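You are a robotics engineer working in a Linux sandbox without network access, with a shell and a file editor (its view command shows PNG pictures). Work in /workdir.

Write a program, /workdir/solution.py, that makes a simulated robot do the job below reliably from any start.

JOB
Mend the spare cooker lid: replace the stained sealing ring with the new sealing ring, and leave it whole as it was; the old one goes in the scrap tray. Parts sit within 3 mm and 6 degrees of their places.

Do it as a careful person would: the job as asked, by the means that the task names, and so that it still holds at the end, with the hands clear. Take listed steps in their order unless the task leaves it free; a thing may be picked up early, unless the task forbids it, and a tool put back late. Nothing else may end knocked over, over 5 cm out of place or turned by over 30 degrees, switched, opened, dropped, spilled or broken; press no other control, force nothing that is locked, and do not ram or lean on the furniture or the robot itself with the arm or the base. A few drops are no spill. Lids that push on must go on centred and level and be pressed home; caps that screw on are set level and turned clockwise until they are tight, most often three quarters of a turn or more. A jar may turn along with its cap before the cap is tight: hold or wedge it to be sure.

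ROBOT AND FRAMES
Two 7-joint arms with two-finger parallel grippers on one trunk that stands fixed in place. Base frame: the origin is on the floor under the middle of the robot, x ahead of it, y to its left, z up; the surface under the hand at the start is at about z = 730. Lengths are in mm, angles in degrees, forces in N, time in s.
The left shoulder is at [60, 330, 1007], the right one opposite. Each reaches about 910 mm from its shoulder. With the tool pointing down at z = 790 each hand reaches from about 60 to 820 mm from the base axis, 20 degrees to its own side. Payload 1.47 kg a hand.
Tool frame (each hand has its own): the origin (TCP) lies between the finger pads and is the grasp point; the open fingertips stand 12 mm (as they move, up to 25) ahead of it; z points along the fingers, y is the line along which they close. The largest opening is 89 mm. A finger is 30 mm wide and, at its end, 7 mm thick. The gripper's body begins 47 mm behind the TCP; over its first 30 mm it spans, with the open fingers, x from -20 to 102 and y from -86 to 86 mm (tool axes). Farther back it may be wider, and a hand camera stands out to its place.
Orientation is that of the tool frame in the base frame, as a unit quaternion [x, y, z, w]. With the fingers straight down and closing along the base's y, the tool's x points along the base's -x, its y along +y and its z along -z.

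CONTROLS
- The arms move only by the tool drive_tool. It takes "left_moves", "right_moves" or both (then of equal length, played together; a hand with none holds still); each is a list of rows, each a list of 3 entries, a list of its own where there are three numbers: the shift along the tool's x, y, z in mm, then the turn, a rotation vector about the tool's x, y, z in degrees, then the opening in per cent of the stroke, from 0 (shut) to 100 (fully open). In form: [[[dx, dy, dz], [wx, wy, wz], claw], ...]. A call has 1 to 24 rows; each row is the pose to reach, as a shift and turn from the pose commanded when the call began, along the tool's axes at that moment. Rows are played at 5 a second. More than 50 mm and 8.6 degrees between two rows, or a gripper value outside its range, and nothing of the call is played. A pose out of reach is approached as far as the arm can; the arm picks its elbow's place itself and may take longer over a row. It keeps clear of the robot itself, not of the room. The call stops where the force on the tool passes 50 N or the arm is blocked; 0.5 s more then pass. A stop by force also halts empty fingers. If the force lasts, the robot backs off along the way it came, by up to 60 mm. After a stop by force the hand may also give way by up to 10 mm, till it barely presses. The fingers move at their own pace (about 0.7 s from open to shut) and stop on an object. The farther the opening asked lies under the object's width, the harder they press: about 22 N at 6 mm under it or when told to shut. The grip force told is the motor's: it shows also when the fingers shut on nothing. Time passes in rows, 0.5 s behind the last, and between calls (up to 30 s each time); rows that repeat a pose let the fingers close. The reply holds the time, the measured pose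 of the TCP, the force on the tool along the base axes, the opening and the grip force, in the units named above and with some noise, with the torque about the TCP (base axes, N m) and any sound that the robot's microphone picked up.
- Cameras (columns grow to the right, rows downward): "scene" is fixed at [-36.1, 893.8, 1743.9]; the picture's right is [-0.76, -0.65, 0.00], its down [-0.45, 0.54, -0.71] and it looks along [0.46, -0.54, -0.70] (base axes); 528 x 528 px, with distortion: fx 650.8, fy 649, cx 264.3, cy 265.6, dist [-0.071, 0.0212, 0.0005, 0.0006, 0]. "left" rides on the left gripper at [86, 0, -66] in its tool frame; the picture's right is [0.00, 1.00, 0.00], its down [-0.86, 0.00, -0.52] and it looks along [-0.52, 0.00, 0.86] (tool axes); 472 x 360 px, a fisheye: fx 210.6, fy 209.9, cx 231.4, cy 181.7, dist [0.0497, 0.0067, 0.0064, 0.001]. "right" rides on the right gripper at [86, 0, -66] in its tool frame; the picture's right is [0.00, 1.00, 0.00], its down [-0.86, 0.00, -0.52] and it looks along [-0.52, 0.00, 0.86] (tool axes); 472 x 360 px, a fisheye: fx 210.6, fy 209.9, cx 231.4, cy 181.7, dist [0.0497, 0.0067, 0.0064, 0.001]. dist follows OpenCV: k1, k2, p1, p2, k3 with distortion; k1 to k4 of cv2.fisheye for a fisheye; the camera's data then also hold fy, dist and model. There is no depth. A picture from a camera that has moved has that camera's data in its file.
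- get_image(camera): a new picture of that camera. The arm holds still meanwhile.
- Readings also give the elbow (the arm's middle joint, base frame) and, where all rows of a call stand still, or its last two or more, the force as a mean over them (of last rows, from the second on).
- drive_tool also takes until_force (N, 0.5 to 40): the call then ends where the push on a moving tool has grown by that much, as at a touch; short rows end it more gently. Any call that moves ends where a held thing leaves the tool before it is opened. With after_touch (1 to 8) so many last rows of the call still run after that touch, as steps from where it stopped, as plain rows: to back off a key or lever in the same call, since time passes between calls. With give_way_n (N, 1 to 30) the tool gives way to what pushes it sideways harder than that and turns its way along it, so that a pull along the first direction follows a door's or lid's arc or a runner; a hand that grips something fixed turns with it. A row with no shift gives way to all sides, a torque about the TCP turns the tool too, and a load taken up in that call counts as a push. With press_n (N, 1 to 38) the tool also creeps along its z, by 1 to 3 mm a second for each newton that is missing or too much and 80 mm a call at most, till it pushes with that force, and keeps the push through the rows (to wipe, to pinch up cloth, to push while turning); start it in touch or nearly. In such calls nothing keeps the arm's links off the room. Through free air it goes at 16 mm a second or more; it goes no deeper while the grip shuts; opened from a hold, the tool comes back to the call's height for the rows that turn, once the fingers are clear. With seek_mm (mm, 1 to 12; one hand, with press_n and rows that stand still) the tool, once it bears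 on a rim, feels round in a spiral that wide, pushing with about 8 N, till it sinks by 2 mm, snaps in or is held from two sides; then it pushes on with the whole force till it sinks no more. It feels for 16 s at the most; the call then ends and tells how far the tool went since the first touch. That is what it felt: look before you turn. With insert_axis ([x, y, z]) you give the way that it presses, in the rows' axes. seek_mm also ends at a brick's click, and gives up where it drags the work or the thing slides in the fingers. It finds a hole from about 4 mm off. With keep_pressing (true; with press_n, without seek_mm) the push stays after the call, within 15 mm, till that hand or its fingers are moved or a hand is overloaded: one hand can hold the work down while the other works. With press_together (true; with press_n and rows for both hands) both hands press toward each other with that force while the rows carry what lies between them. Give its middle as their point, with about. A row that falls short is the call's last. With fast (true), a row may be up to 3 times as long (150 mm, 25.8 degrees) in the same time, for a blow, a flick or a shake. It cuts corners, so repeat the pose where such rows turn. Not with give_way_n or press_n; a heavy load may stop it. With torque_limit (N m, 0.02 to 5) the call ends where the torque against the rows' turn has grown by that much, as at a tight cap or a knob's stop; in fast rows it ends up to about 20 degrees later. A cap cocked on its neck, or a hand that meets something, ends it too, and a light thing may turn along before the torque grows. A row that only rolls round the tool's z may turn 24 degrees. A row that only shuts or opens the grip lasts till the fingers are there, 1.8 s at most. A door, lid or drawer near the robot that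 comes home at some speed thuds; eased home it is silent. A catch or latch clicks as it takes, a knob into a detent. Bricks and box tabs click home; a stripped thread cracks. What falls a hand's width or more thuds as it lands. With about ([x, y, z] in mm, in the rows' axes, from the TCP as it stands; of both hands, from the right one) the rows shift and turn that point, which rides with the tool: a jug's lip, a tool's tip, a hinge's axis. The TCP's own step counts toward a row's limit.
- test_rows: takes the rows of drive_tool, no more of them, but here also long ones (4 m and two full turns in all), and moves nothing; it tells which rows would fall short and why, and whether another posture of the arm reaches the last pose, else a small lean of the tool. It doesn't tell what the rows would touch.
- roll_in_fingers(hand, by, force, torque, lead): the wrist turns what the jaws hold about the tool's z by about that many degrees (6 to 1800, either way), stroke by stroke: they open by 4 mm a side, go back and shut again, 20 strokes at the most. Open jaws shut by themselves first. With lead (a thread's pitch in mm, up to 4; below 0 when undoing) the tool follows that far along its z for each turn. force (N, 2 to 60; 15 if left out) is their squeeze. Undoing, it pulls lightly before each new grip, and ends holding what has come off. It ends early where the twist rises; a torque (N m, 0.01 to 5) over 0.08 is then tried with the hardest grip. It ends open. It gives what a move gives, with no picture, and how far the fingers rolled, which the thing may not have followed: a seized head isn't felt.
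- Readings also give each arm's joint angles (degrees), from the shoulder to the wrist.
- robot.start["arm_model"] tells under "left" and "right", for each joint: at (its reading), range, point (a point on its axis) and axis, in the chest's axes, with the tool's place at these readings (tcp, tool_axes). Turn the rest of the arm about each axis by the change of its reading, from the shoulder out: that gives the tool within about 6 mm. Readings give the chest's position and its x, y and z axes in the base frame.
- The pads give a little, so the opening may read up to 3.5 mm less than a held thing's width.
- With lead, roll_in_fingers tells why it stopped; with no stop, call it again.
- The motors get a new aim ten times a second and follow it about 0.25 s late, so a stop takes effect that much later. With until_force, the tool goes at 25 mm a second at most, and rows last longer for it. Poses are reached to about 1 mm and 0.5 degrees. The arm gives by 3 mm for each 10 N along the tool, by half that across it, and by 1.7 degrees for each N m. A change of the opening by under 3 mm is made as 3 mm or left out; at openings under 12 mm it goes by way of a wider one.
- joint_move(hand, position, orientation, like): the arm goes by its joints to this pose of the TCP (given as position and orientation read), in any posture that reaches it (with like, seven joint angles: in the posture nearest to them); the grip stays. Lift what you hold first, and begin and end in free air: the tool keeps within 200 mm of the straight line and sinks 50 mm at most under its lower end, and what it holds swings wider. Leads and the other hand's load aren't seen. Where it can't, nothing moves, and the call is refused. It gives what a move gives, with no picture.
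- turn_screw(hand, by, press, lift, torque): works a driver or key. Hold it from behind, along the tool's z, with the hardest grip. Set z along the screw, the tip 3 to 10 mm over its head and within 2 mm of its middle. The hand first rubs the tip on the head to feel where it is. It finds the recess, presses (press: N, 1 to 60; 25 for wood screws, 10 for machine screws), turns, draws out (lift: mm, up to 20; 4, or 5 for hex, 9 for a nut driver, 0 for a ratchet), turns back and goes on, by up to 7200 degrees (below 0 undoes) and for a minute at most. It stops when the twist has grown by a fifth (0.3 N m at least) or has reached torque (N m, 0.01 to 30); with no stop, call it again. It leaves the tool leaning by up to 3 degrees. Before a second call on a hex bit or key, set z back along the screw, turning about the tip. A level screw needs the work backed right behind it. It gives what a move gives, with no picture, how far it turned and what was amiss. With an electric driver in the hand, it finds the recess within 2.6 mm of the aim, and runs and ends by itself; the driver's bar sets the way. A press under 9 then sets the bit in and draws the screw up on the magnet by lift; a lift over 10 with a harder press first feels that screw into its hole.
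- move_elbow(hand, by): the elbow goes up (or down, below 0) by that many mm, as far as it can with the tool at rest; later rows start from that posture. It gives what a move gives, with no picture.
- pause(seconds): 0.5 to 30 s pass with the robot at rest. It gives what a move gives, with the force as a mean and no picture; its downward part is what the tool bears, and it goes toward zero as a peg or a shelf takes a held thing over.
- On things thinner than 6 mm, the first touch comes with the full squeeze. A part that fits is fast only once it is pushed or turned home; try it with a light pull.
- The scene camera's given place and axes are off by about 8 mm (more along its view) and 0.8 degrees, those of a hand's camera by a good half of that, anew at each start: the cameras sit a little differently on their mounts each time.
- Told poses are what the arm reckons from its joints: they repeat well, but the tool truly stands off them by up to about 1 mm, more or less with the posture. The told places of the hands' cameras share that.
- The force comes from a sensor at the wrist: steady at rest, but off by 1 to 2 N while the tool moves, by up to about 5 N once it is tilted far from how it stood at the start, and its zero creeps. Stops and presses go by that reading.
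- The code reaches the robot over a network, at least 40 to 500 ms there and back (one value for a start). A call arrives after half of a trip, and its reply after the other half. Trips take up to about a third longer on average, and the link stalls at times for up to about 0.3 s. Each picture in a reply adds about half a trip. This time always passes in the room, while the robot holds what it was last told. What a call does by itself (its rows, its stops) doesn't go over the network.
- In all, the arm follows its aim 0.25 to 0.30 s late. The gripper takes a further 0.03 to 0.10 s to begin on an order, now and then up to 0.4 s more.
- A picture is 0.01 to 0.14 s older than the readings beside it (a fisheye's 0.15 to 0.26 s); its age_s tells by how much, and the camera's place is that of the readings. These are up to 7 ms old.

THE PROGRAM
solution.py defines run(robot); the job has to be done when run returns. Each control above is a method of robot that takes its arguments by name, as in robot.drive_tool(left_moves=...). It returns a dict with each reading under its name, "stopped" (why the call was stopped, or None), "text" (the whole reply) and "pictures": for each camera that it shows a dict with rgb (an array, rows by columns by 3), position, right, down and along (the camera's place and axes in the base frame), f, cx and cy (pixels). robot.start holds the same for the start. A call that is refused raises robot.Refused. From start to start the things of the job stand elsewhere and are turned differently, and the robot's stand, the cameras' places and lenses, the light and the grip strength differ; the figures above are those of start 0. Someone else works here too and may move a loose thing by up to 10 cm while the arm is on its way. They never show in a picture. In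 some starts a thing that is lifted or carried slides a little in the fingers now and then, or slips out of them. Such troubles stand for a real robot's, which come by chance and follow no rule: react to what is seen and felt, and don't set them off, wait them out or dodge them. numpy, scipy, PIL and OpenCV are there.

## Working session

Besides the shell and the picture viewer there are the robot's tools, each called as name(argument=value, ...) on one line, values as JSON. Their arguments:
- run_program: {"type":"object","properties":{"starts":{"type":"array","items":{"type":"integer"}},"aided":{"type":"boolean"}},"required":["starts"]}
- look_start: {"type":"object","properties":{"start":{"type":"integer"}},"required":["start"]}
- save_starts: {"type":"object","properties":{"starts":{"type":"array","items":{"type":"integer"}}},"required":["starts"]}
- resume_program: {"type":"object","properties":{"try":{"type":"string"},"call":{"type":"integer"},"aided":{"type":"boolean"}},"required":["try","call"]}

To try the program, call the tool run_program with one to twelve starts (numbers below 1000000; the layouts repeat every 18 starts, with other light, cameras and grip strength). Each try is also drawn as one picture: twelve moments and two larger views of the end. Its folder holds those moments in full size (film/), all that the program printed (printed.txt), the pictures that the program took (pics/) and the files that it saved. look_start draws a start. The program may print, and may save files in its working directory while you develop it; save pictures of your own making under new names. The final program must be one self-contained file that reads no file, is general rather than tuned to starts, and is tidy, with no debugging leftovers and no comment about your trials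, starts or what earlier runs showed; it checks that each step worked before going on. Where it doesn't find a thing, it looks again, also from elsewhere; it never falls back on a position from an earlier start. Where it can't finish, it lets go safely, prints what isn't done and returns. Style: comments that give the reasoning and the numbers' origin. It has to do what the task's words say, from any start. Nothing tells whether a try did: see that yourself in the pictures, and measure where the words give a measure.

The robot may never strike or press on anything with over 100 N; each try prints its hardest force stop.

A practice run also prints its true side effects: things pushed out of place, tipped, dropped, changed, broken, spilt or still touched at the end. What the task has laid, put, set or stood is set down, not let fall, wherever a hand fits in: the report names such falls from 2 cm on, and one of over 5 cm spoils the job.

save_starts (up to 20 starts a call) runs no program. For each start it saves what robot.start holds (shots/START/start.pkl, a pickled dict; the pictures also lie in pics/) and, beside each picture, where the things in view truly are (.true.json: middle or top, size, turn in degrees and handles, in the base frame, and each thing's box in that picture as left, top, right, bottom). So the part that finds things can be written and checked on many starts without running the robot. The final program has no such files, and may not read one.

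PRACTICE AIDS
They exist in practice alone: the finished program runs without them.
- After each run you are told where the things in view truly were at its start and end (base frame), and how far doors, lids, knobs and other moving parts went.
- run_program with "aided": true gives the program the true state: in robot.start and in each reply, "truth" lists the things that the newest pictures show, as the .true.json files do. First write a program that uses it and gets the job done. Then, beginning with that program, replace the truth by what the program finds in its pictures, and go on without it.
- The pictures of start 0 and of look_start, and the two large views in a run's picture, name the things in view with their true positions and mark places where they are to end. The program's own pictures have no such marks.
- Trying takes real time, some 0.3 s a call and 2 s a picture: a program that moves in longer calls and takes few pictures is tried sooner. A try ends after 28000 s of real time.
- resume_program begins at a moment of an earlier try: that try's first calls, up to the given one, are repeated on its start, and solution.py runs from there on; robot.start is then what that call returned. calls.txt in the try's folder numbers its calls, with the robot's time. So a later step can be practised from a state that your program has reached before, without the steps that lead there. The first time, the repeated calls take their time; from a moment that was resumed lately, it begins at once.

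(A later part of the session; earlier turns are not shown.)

View /workdir/v/a.png

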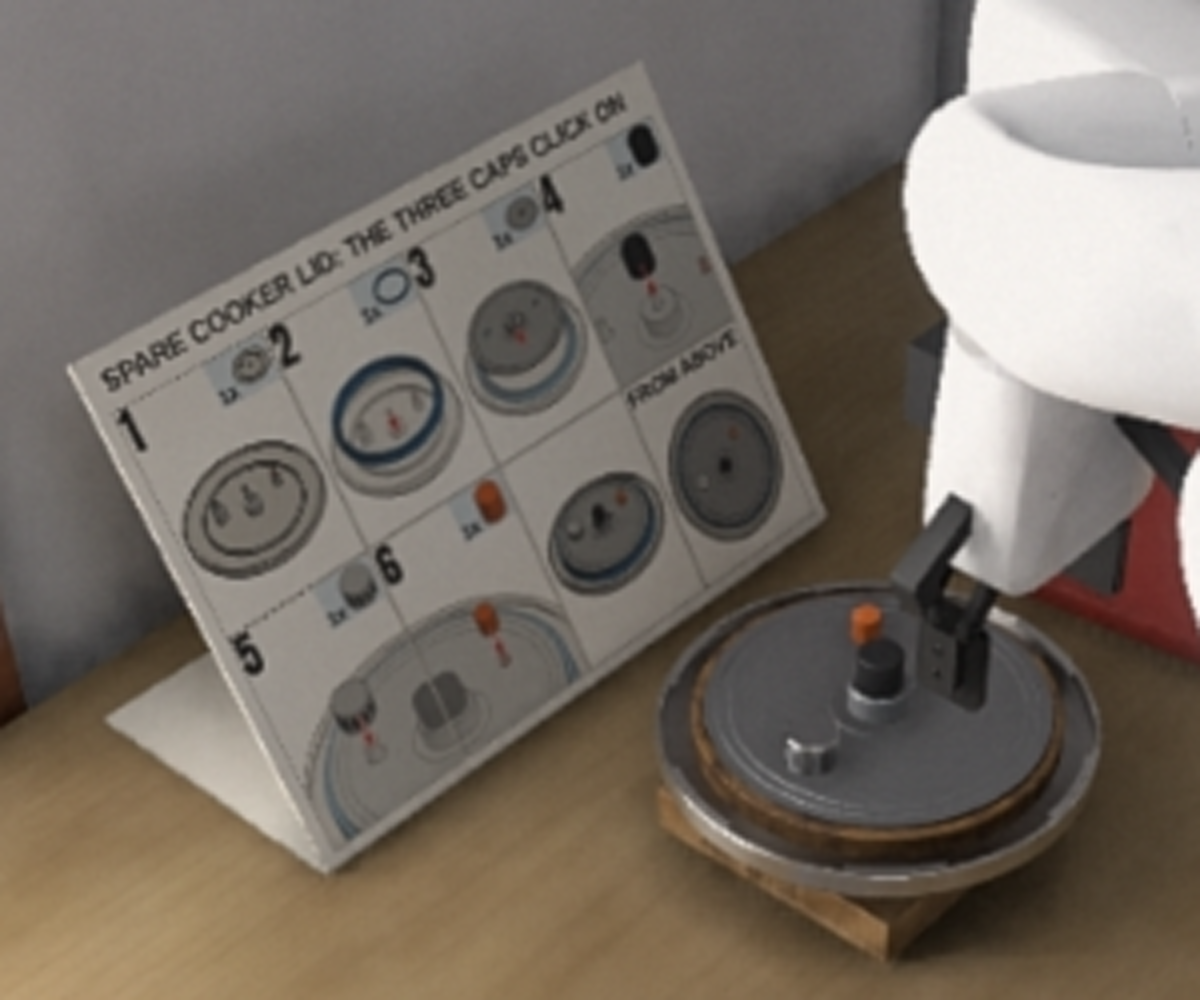

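View /workdir/v/sc0.png

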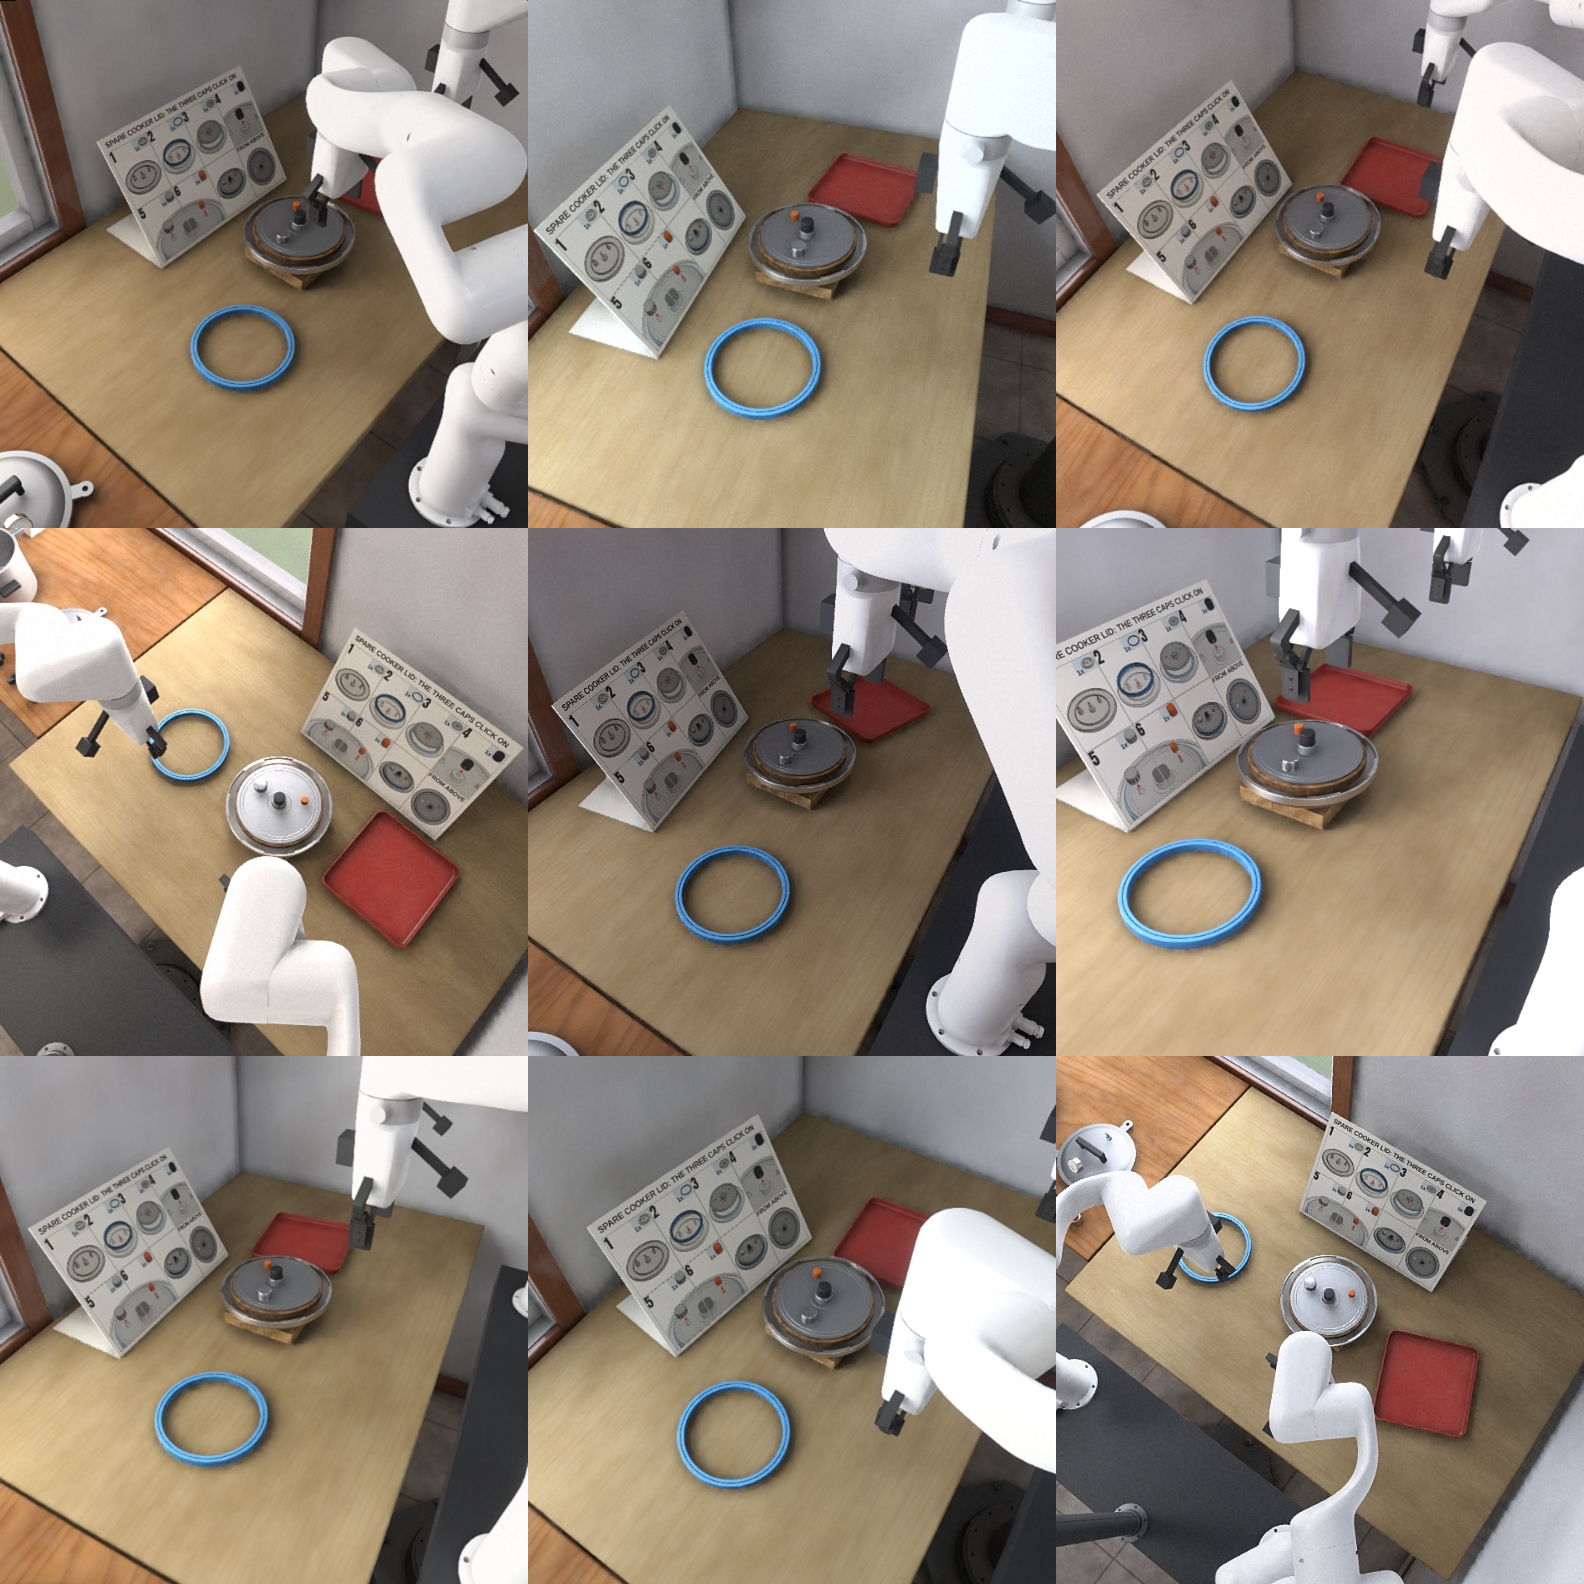

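View /workdir/v/sc1.png

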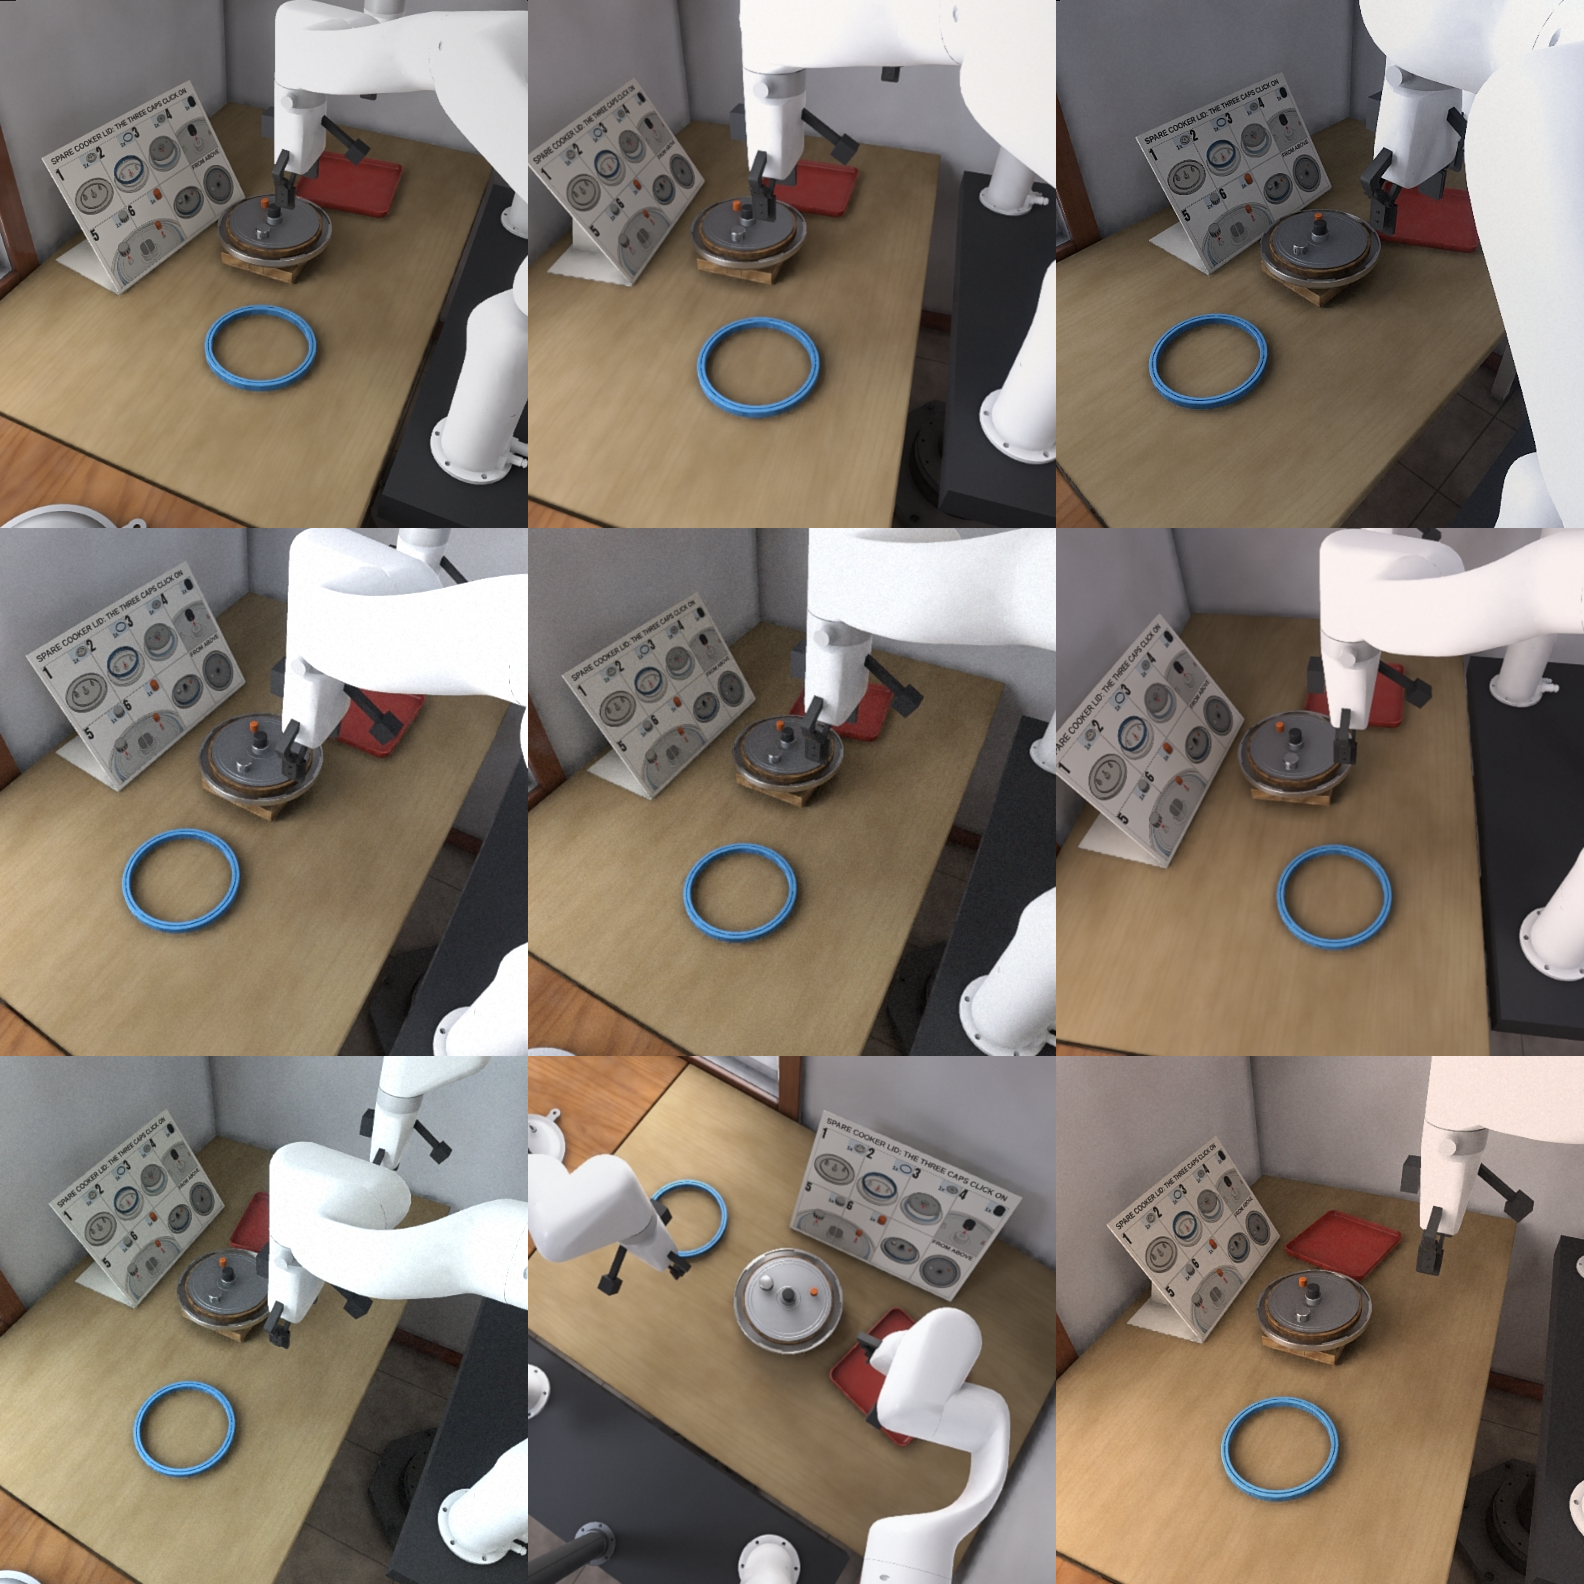

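```bash
cd /workdir; mkdir -p dev; cat > dev/base.py <<'EOF'
import numpy as np, cv2, pickle, math
from scipy.spatial.transform import Rotation as Rot

DOWN = np.array([[-1.,0,0],[0,1,0],[0,0,-1]])
def rz(d): return Rot.from_euler('z', d, degrees=True).as_matrix()
def ry(d): return Rot.from_euler('y', d, degrees=True).as_matrix()
def rx(d): return Rot.from_euler('x', d, degrees=True).as_matrix()
def down(yaw=0.): return rz(yaw) @ DOWN

class Arm:
    def __init__(s, robot, side):
        s.r, s.side = robot, side
        s.last = robot.start
        s.claw = min(100., s.last[side+'_gripper_width']/88.8*100)
    @property
    def p(s): return np.array(s.last[s.side+'_position'], float)
    @property
    def R(s): return Rot.from_quat(s.last[s.side+'_orientation']).as_matrix()
    @property
    def f(s): return np.array(s.last[s.side+'_wrist_force'], float)
    @property
    def w(s): return s.last[s.side+'_gripper_width']
    def log(s, tag=''):
        l = s.last
        e = Rot.from_matrix(s.R @ DOWN.T).as_rotvec(degrees=True)
        print(f"[{l['clock']:.1f}] {s.side} {tag} p={s.p} rot={np.round(e,1)} f={s.f} m={l[s.side+'_moment']} w={s.w} g={l[s.side+'_grasp_force']} stop={l['stopped']}")
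        extra = [x for x in l['text'].split('\n') if not x.startswith(('left_','right_','chest','clock'))]
        if extra: print('      TEXT:', extra)
    def drive(s, rows, tag='', **kw):
        s.last = s.r.drive_tool(**{s.side+'_moves': rows}, **kw)
        s.log(tag)
        return s.last
    def go(s, p=None, R=None, mm=None, step=40., tag='', hold=0, **kw):
        p = s.p if p is None else np.array(p, float)
        R = s.R if R is None else R
        if mm is not None: s.claw = min(100., max(0., mm/88.8*100))
        while True:
            d = s.R.T @ (p - s.p)
            w = Rot.from_matrix(s.R.T @ R).as_rotvec(degrees=True)
            n = max(1, int(math.ceil(max(np.linalg.norm(d)/step, np.linalg.norm(w)/8.))))
            m = min(n, 24-hold)
            rows = [[list(d*(i+1)/n), list(w*(i+1)/n), s.claw] for i in range(m)]
            if m == n: rows += [rows[-1]]*hold
            s.drive(rows, tag, **kw)
            if m == n or s.last['stopped']: return s.last
    def grip(s, mm, tag='grip'):
        s.claw = min(100., max(0., mm/88.8*100))
        return s.drive([[[0,0,0],[0,0,0],s.claw]]*2, tag)
    def pic(s, name=None, cam=None):
        cam = cam or s.side
        s.last = s.r.get_image(camera=cam)
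        if name: pickle.dump(s.last, open(name+'.pkl','wb'))
        return s.last['pictures'][cam]
EOF
cat dev/base.py > solution.py; cat >> solution.py <<'EOF'

def run(robot):
    T = {t['name']: t for t in robot.start['truth']}
    print(robot.start['truth'])
    c = np.array(T['liner plate']['centre'], float)
    L, Rr = Arm(robot,'left'), Arm(robot,'right')
    L.go([400, 380, 1040], down())
    Rr.last = L.last
    A = Rr
    A.go([c[0]-20, c[1], 1000], down())
    A.pic('a0'); print(A.last.keys()); print(A.last['text'])
    A.go([c[0], c[1], 900], down()); A.pic('a1')
    A.go([c[0], c[1], 870], down()); A.pic('a2')
    A.go([c[0]+60, c[1], 880], down()); A.pic('a3')
    A.go([c[0]+80, c[1], 900], ry(15)@down()); A.pic('a4')
    A.go([c[0]-60, c[1], 880], down()); A.pic('a5')
    A.go([c[0]-150, c[1], 880], down()); A.pic('a6')
    A.go([c[0]-170, c[1], 800], down()); A.pic('a7')
    A.go([c[0]-170, c[1], 800], ry(-25)@down()); A.pic('a8')
    A.go([c[0]-170, c[1], 960], down())
    A.go([c[0]+110, c[1]-100, 940], ry(-25)@down()); A.pic('a9')
    A.go([c[0]+110, c[1]+50, 940], ry(-25)@down()); A.pic('a10')
    A.go([c[0]-100, c[1]-200, 1000], down()); A.pic('a11')
    A.pic('a12','scene')
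EOF
```

```text
(no output)
```

run_program(starts=[0], aided=true)

```text
start 0: the program crashed; ended at 5 s after 3 calls; force stops 0; side effects: none; picture: runs/002_start0/film.png
truly, at the start (base frame, mm): new sealing ring middle [512.0, 322.0, 738.0], turned 60.0 degrees; liner plate middle [600.0, 40.0, 814.0], turned -90.0 degrees; liner retaining cap middle [600.0, 40.0, 833.0], turned -90.0 degrees; vent shield middle [600.0, 96.0, 817.0], turned -90.0 degrees; float valve cap middle [640.0, 0.0, 815.0], turned -90.0 degrees; stained sealing ring middle [600.0, 40.0, 796.0], turned -90.0 degrees; scrap top [625.0, -281.0, 734.0], turned -83.0 degrees; spare cooker lid middle [600.0, 40.0, 787.0], turned -90.0 degrees
truly, at the end (base frame, mm): new sealing ring middle [512.0, 322.0, 738.0], turned 60.0 degrees; liner plate middle [600.0, 40.0, 814.0], turned -90.0 degrees; liner retaining cap middle [600.0, 40.0, 833.0], turned -90.0 degrees; vent shield middle [600.0, 96.0, 817.0], turned -90.0 degrees; float valve cap middle [640.0, 0.0, 815.0], turned -90.0 degrees; stained sealing ring middle [600.0, 40.0, 796.0], turned -90.0 degrees; scrap top [625.0, -281.0, 734.0], turned -83.0 degrees; spare cooker lid middle [600.0, 40.0, 787.0], turned -90.0 degrees; leaflet middle [883.0, 64.0, 863.0], turned -91.0 degrees; scrap tray middle [625.0, -281.0, 740.0], turned -83.0 degrees
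[{'name': 'new sealing ring', 'centre': [512.0, 322.0, 738.0], 'size': [200.0, 200.0, 16.0], 'yaw': 60.0, 'tilt': 0, 'foot_top_z': [730.0, 746.0]}, {'name': 'liner plate', 'centre': [600.0, 40.0, 814.0], 'size': [188.0, 188.0, 19.0], 'yaw': -90.0, 'tilt': 0, 'foot_top_z': [804.0, 823.0]}, {'name': 'liner retaining cap', 'centre': [600.0, 40.0, 833.0], 'size': [26.0, 26.0, 20.0], 'yaw': -90.0, 'tilt': 0, 'foot_top_z': [823.0, 843.0]}, {'name': 'vent shield', 'centre': [600.0, 96.0, 817.0], 'size': [30.0, 30.0, 19.0], 'yaw': -90.0, 'tilt': 0, 'foot_top_z': [807.0, 826.0]}, {'name': 'float valve cap', 'centre': [640.0, 0.0, 815.0], 'size': [16.0, 16.0, 16.0], 'yaw': -90.0, 'tilt': 0, 'foot_top_z': [807.0, 823.0]}, {'name': 'stained sealing ring', 'centre': [600.0, 40.0, 796.0], 'size': [200.0, 200.0, 16.0], 'yaw': -90.0, 'tilt': 0, 'foot_top_z': [788.0, 804.0]}, {'name': 'scrap', 'top': [625.0, -281.0, 734.0], 'size': [224.0, 224.0], 'yaw': -83.0}, {'name': 'spare cooker lid', 'centre': [600.0, 40.0, 787.0], 'size': [240.0, 240.0, 98.0], 'yaw': -90.0, 'tilt': 0, 'foot_top_z': [738.0, 836.0]}]
[1.8] left  p=[ 399.5  379.9 1039.7] rot=[-0.2 -0.1  0. ] f=[0.  0.  0.1] m=[0.0, 0.01, -0.01] w=88.8 g=0.0 stop=None
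      TEXT: ["left joints allow a turn about the tool's z of: [60.0, -360.0]"]
[4.7] right  p=[ 580.2   40.5 1000.7] rot=[ 0.  -0.1  0. ] f=[-0.1 -0.3  0. ] m=[0.05, -0.02, 0.01] w=88.8 g=0.1 stop=None
      TEXT: ["right joints allow a turn about the tool's z of: [340.0, -30.0]"]
dict_keys(['stopped', 'text', 'taken', 'truth', 'pictures'])
taken
Traceback (most recent call last):
  File "solution.py", line 65, in run
    A.go([c[0], c[1], 900], down()); A.pic('a1')
    ~~~~^^^^^^^^^^^^^^^^^^^^^^^^^^^
  File "solution.py", line 38, in go
    d = s.R.T @ (p - s.p)
        ^^^
  File "solution.py", line 18, in R
    def R(s): return Rot.from_quat(s.last[s.side+'_orientation']).as_matrix()
                                   ~~~~~~^^^^^^^^^^^^^^^^^^^^^^^
KeyError: 'right_orientation'
```

```bash
cd /workdir; python3 - <<'EOF'
s=open('dev/base.py').read()
s=s.replace("""        s.last = s.r.get_image(camera=cam)
        if name: pickle.dump(s.last, open(name+'.pkl','wb'))
        return s.last['pictures'][cam]""","""        g = s.r.get_image(camera=cam)
        if name: pickle.dump(dict(g, last={k:v for k,v in s.last.items() if k!='pictures'}), open(name+'.pkl','wb'))
        return g['pictures'][cam]""")
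old=open('dev/base.py').read()
open('dev/base.py','w').write(s)
t=open('solution.py').read().replace(old,s)
open('solution.py','w').write(t)
EOF
ls -R runs | head -40; cat runs/002_start0/calls.txt
```

```text
runs:
002_start0

runs/002_start0:
a0.pkl
calls.txt
film
film.png
pics
printed.txt
solution.py

runs/002_start0/film:
00_0s.png
01_0s.png
02_0s.png
03_0s.png
04_0s.png
05_0s.png
06_5s.png
07_5s.png
08_5s.png
09_5s.png
10_5s.png
11_5s.png

runs/002_start0/pics:
000_left.json
000_left.png
000_right.json
000_right.png
000_scene.json
000_scene.png
003_right.json
003_right.png
1 1.8 s drive_tool
2 4.7 s drive_tool
3 4.8 s get_image
```

run_program(starts=[0], aided=true)

```text
start 0: the program ran to its end; ended at 28 s after 27 calls; force stops 0; side effects: none; picture: runs/003_start0/film.png
truly, at the start (base frame, mm): new sealing ring middle [512.0, 322.0, 738.0], turned 60.0 degrees; liner plate middle [600.0, 40.0, 814.0], turned -90.0 degrees; liner retaining cap middle [600.0, 40.0, 833.0], turned -90.0 degrees; vent shield middle [600.0, 96.0, 817.0], turned -90.0 degrees; float valve cap middle [640.0, 0.0, 815.0], turned -90.0 degrees; stained sealing ring middle [600.0, 40.0, 796.0], turned -90.0 degrees; scrap top [625.0, -281.0, 734.0], turned -83.0 degrees; spare cooker lid middle [600.0, 40.0, 787.0], turned -90.0 degrees
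truly, at the end (base frame, mm): new sealing ring middle [512.0, 322.0, 738.0], turned 60.0 degrees; liner plate middle [600.0, 40.0, 814.0], turned -90.0 degrees; liner retaining cap middle [600.0, 40.0, 833.0], turned -90.0 degrees; vent shield middle [600.0, 96.0, 817.0], turned -90.0 degrees; float valve cap middle [640.0, 0.0, 815.0], turned -90.0 degrees; stained sealing ring middle [600.0, 40.0, 796.0], turned -90.0 degrees; scrap top [625.0, -281.0, 734.0], turned -83.0 degrees; spare cooker lid middle [600.0, 40.0, 787.0], turned -90.0 degrees; scrap tray middle [625.0, -281.0, 740.0], turned -83.0 degrees
 899.7] rot=[-0.1  0.   0. ] f=[ 0.  -0.1  0. ] m=[0.02, 0.0, 0.0] w=88.8 g=0.2 stop=None
      TEXT: ["right joints allow a turn about the tool's z of: [340.0, -30.0]"]
[7.3] right  p=[599.4  40.2 869.2] rot=[-0.1  0.   0. ] f=[ 0.  -0.4 -0.8] m=[0.05, 0.0, 0.0] w=88.8 g=0.2 stop=None
      TEXT: ["right joints allow a turn about the tool's z of: [340.0, -30.0]"]
[8.5] right  p=[660.2  40.8 880.4] rot=[0.3 0.2 0.1] f=[-0.1 -0.1  0.3] m=[0.02, -0.02, 0.01] w=88.8 g=0.2 stop=None
      TEXT: ["right joints allow a turn about the tool's z of: [330.0, -30.0]"]
[9.6] right  p=[662.1  40.1 881.6] rot=[0.1 1.7 0. ] f=[ 0.1 -0.1 -0.9] m=[0.01, 0.02, -0.01] w=88.8 g=0.0 stop=None
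      TEXT: ['right hand out of reach, approached as far as the arm can: row 1 (row 1: the arm is stretched; short by 12.0 mm and 6.0 degrees)', "right joints allow a turn about the tool's z of: [330.0, -30.0]"]
[12.0] right  p=[540.4  40.3 878.9] rot=[ 0.1 -0.2  0.1] f=[0.1 0.  0.1] m=[-0.01, 0.01, 0.01] w=88.8 g=0.0 stop=None
      TEXT: ["right joints allow a turn about the tool's z of: [350.0, -30.0]"]
[13.4] right  p=[450.4  39.  879.4] rot=[-0.1  0.  -0.1] f=[0.3 0.1 0.2] m=[-0.02, 0.04, 0.01] w=88.8 g=0.0 stop=None
      TEXT: ["right joints allow a turn about the tool's z of: [350.0, -40.0]"]
[14.8] right  p=[429.6  40.5 800.9] rot=[-0.2  0.1  0. ] f=[ 0.  -0.1 -0.1] m=[0.0, 0.0, 0.01] w=88.8 g=0.2 stop=None
      TEXT: ["right joints allow a turn about the tool's z of: [350.0, -40.0]"]
[16.4] right  p=[430.6  39.8 799.8] rot=[  0.1 -25.2  -0.2] f=[-0.3  0.1  0. ] m=[-0.05, -0.02, 0.0] w=88.8 g=0.1 stop=None
      TEXT: ["right joints allow a turn about the tool's z of: [340.0, -90.0]"]
[18.3] right  p=[429.5  40.5 960.4] rot=[0.3 0.1 0.1] f=[-0.2 -0.3 -0.2] m=[0.04, -0.02, 0.0] w=88.8 g=0.0 stop=None
      TEXT: ["right joints allow a turn about the tool's z of: [350.0, -40.0]"]
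[21.4] right  p=[709.5 -60.1 940.3] rot=[  0.  -25.1   0.1] f=[-0.9  0.  -0.5] m=[-0.03, -0.13, 0.0] w=88.8 g=0.1 stop=None
      TEXT: ["right joints allow a turn about the tool's z of: [360.0, -30.0]"]
[23.8] right  p=[710.5  89.4 940.8] rot=[ -0.1 -25.1   0. ] f=[-0.8 -0.2 -0.1] m=[0.0, -0.09, 0.02] w=88.8 g=0.0 stop=None
      TEXT: ["right joints allow a turn about the tool's z of: [330.0, -40.0]"]
[27.2] right  p=[ 500.4 -158.5  999. ] rot=[-0.1  0.3 -0.1] f=[-0.1  0.4 -0.1] m=[-0.06, -0.01, 0.01] w=88.8 g=0.0 stop=None
      TEXT: ["right joints allow a turn about the tool's z of: [330.0, -10.0]"]
```

```bash
cd /workdir; cat > dev/mont.py <<'EOF'
import sys,pickle,cv2,numpy as np
from PIL import Image
def load(f):
    if f.endswith('.pkl'):
        return list(pickle.load(open(f,'rb'))['pictures'].values())[0]['rgb']
    return np.array(Image.open(f).convert('RGB'))
def mont(ims,cols,k,out,names=None):
    ims=[cv2.resize(i,None,fx=k,fy=k,interpolation=cv2.INTER_CUBIC) for i in ims]
    h=max(i.shape[0] for i in ims); w=max(i.shape[1] for i in ims)
    rows=(len(ims)+cols-1)//cols
    M=np.zeros((rows*h,cols*w,3),np.uint8)
    for n,i in enumerate(ims):
        i=i.copy()
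        if names: cv2.putText(i,names[n],(3,14),0,0.5,(255,255,0),1)
        M[n//cols*h:n//cols*h+i.shape[0],n%cols*w:n%cols*w+i.shape[1]]=i
    Image.fromarray(M).save(out)
if __name__=='__main__':
    out,cols,k=sys.argv[1],int(sys.argv[2]),float(sys.argv[3])
    fs=sys.argv[4:]
    mont([load(f) for f in fs],cols,k,out,[f.split('/')[-1] for f in fs])
EOF
R=runs/003_start0; python3 dev/mont.py v/a.png 2 2 $R/a{0,1,2,3}.pkl; python3 dev/mont.py v/b.png 2 2 $R/a{5,7,9,10}.pkl
```

```text
(no output)
```

View /workdir/v/a.png

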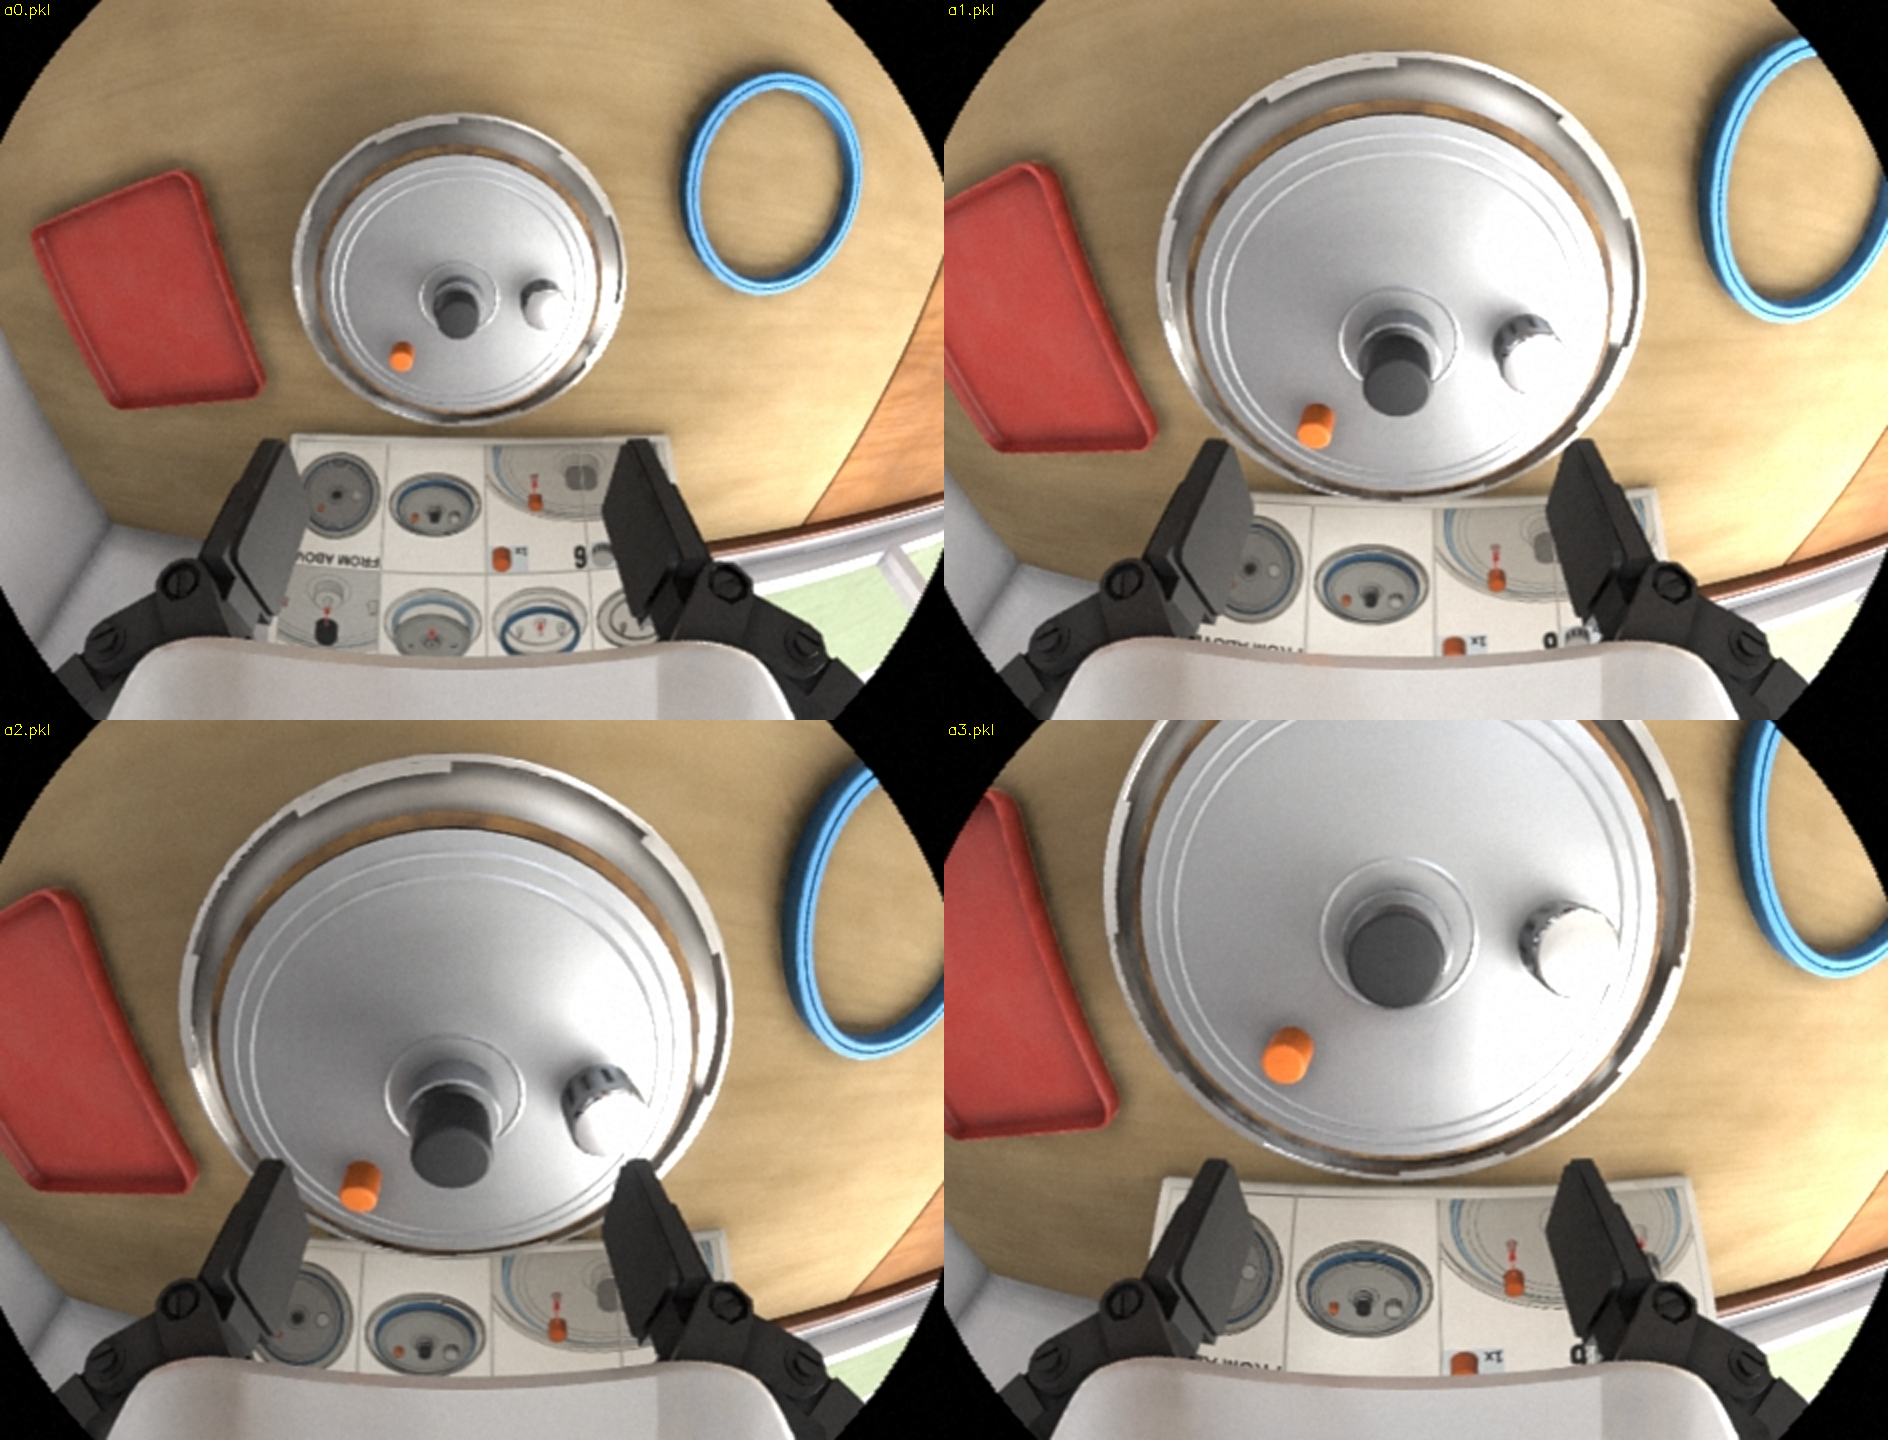

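View /workdir/v/b.png

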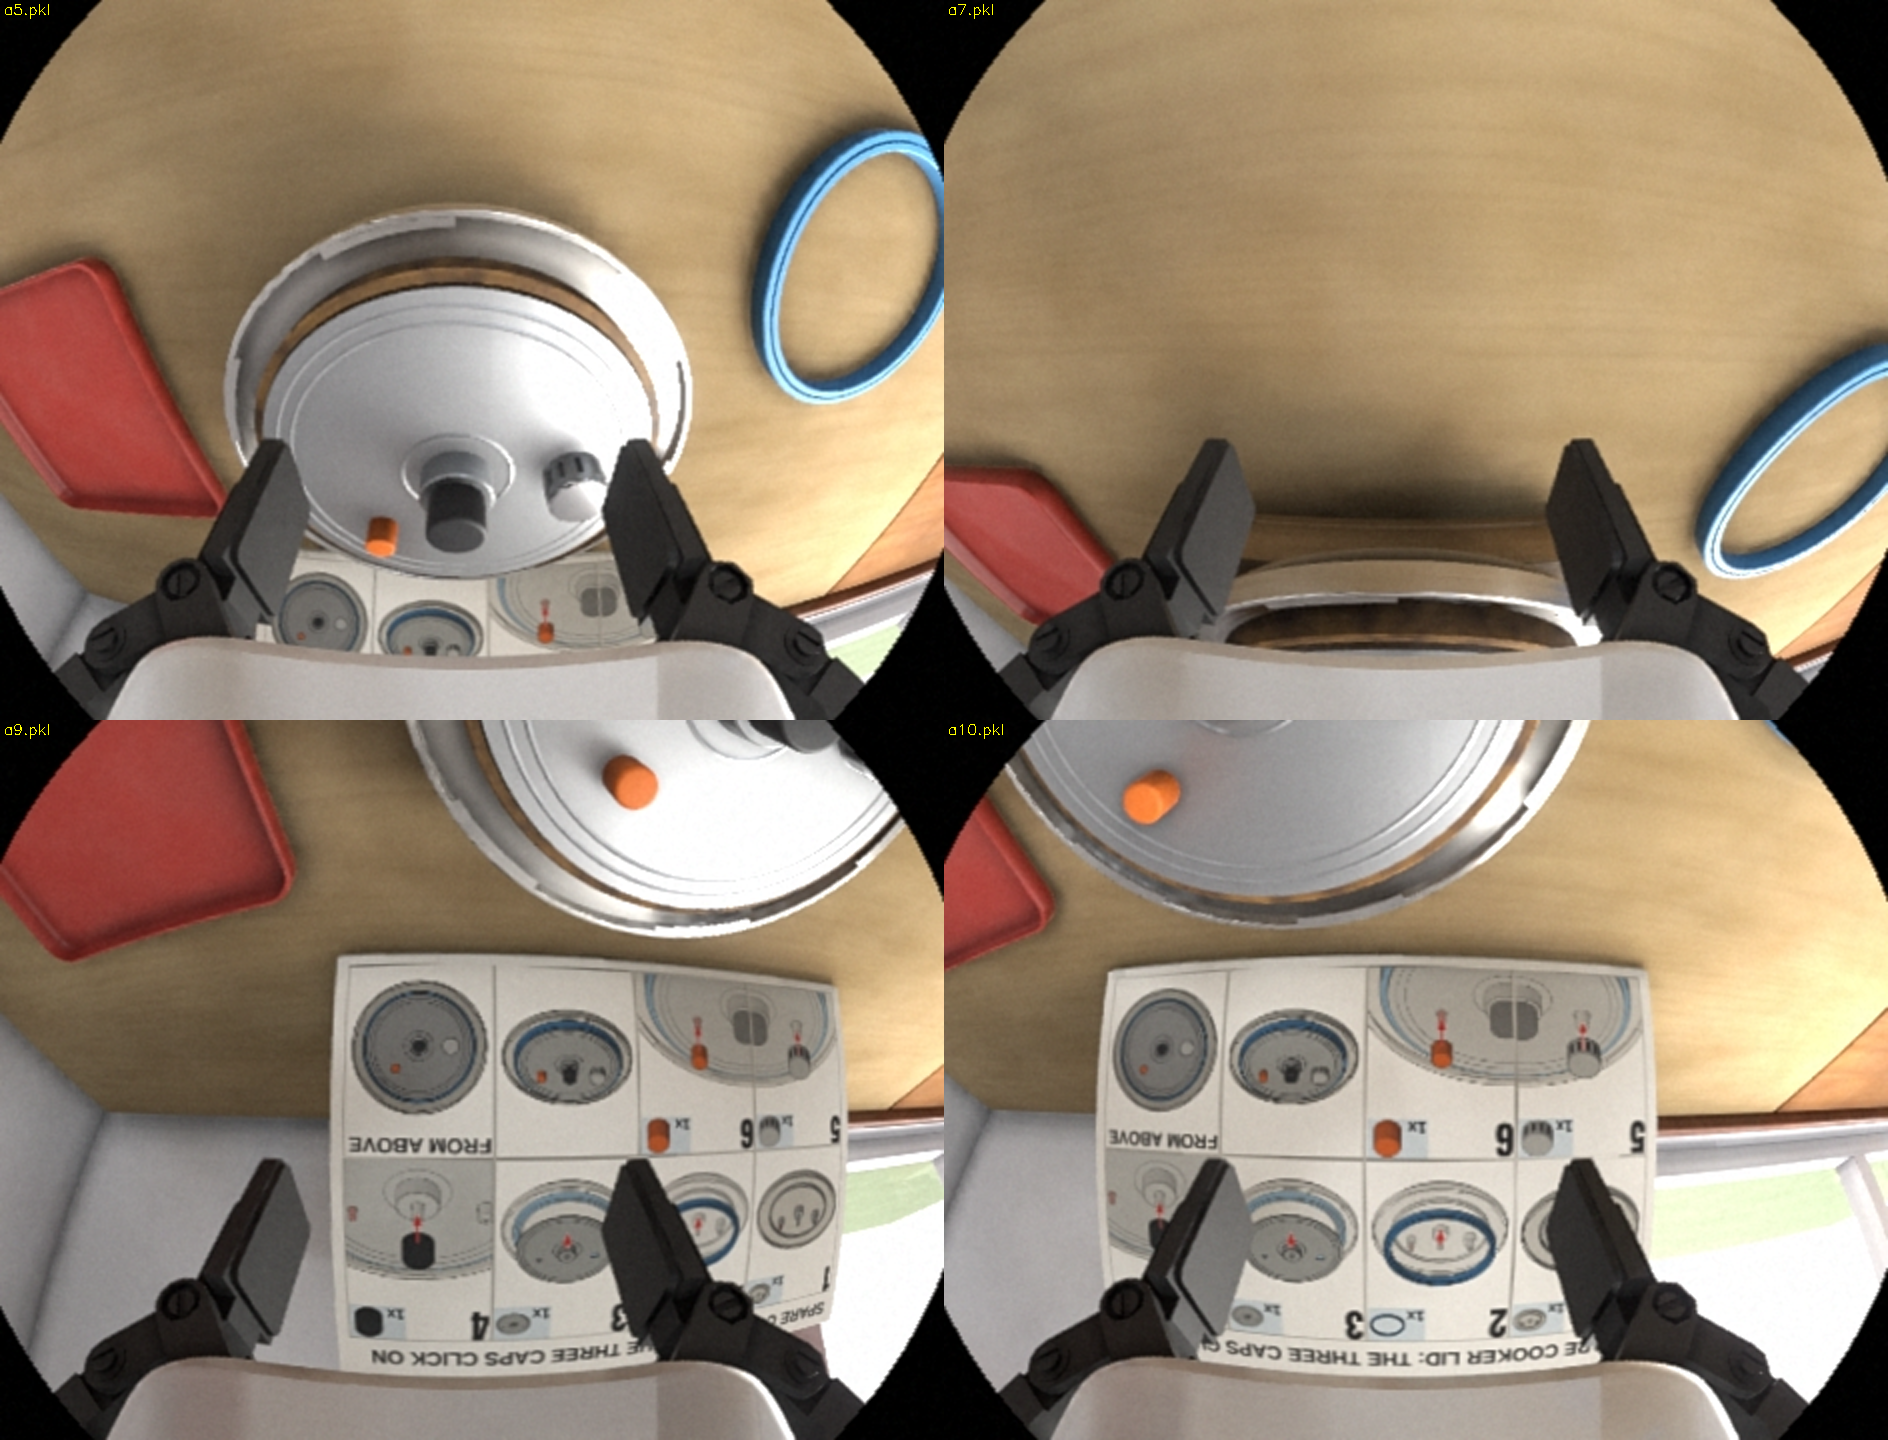

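```bash
cd /workdir; python3 - <<'EOF'
s=open('dev/base.py').read()
a=s.index("    def log(s"); b=s.index("    def drive(s")
s=s[:a]+'''    def log(s, tag=''):
        l = s.last
        N[0] += 1
        e = Rot.from_matrix(s.R @ DOWN.T).as_rotvec(degrees=True)
        extra = [x for x in l['text'].split('\\n') if not x.startswith(('left_','right_','chest','clock','left joints','right joints'))]
        say(f"{N[0]} [{l['clock']:.1f}] {s.side[0]} {tag} p={s.p.tolist()} r={np.round(e,1).tolist()} f={s.f.tolist()} m={l[s.side+'_moment']} w={s.w} g={l[s.side+'_grasp_force']} {l['stopped'] or ''} {extra or ''}")
'''+s[b:]
s=s.replace("class Arm:","N=[0]\ndef say(*a):\n    print(*a, file=open('log.txt','a'))\n\nclass Arm:")
s=s.replace("        g = s.r.get_image(camera=cam)\n","        g = s.r.get_image(camera=cam); N[0]+=1\n        say(N[0],'pic',name,[(t['name'][:9],t.get('centre'),t['yaw'],t.get('tilt')) for t in g.get('truth',[]) if t['name'][:5] not in ('scrap','leafl')])\n")
open('dev/base.py','w').write(s)
EOF
cat dev/base.py > solution.py; cat >> solution.py <<'EOF'

def run(robot):
    T = {t['name']: t for t in robot.start['truth']}
    c = np.array(T['liner plate']['centre'], float)
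    L, Rr = Arm(robot,'left'), Arm(robot,'right')
    L.go([400, 380, 1040], down())
    Rr.last = L.last
    A = Rr
    A.go([400,-100,800], down())
    for mm in (88.8,60,40,30,20,10,0):
        A.go([400,-100,762], down(), mm=mm, hold=3)
        A.go([400,-100,735], down(), until_force=3, step=2, tag=f'touch {mm}')
    A.go([400,-100,900], down(), mm=36)
    o = np.array(T['float valve cap']['centre'], float)
    A.go([o[0],o[1],880], down(), hold=2)
    A.pic('b0')
    A.go([o[0],o[1],835], down(), hold=2, until_force=5)
    A.pic('b1')
    A.grip(0)
    A.pic('b2')
    z=A.p[2]
    for k in range(10):
        A.drive([[[0,0,-1.5],[0,0,0],0]]*3, tag='pull')
    A.pic('b3')
    A.go([o[0],o[1],880], down(), hold=2)
    A.pic('b4')
EOF
```

```text
(no output)
```

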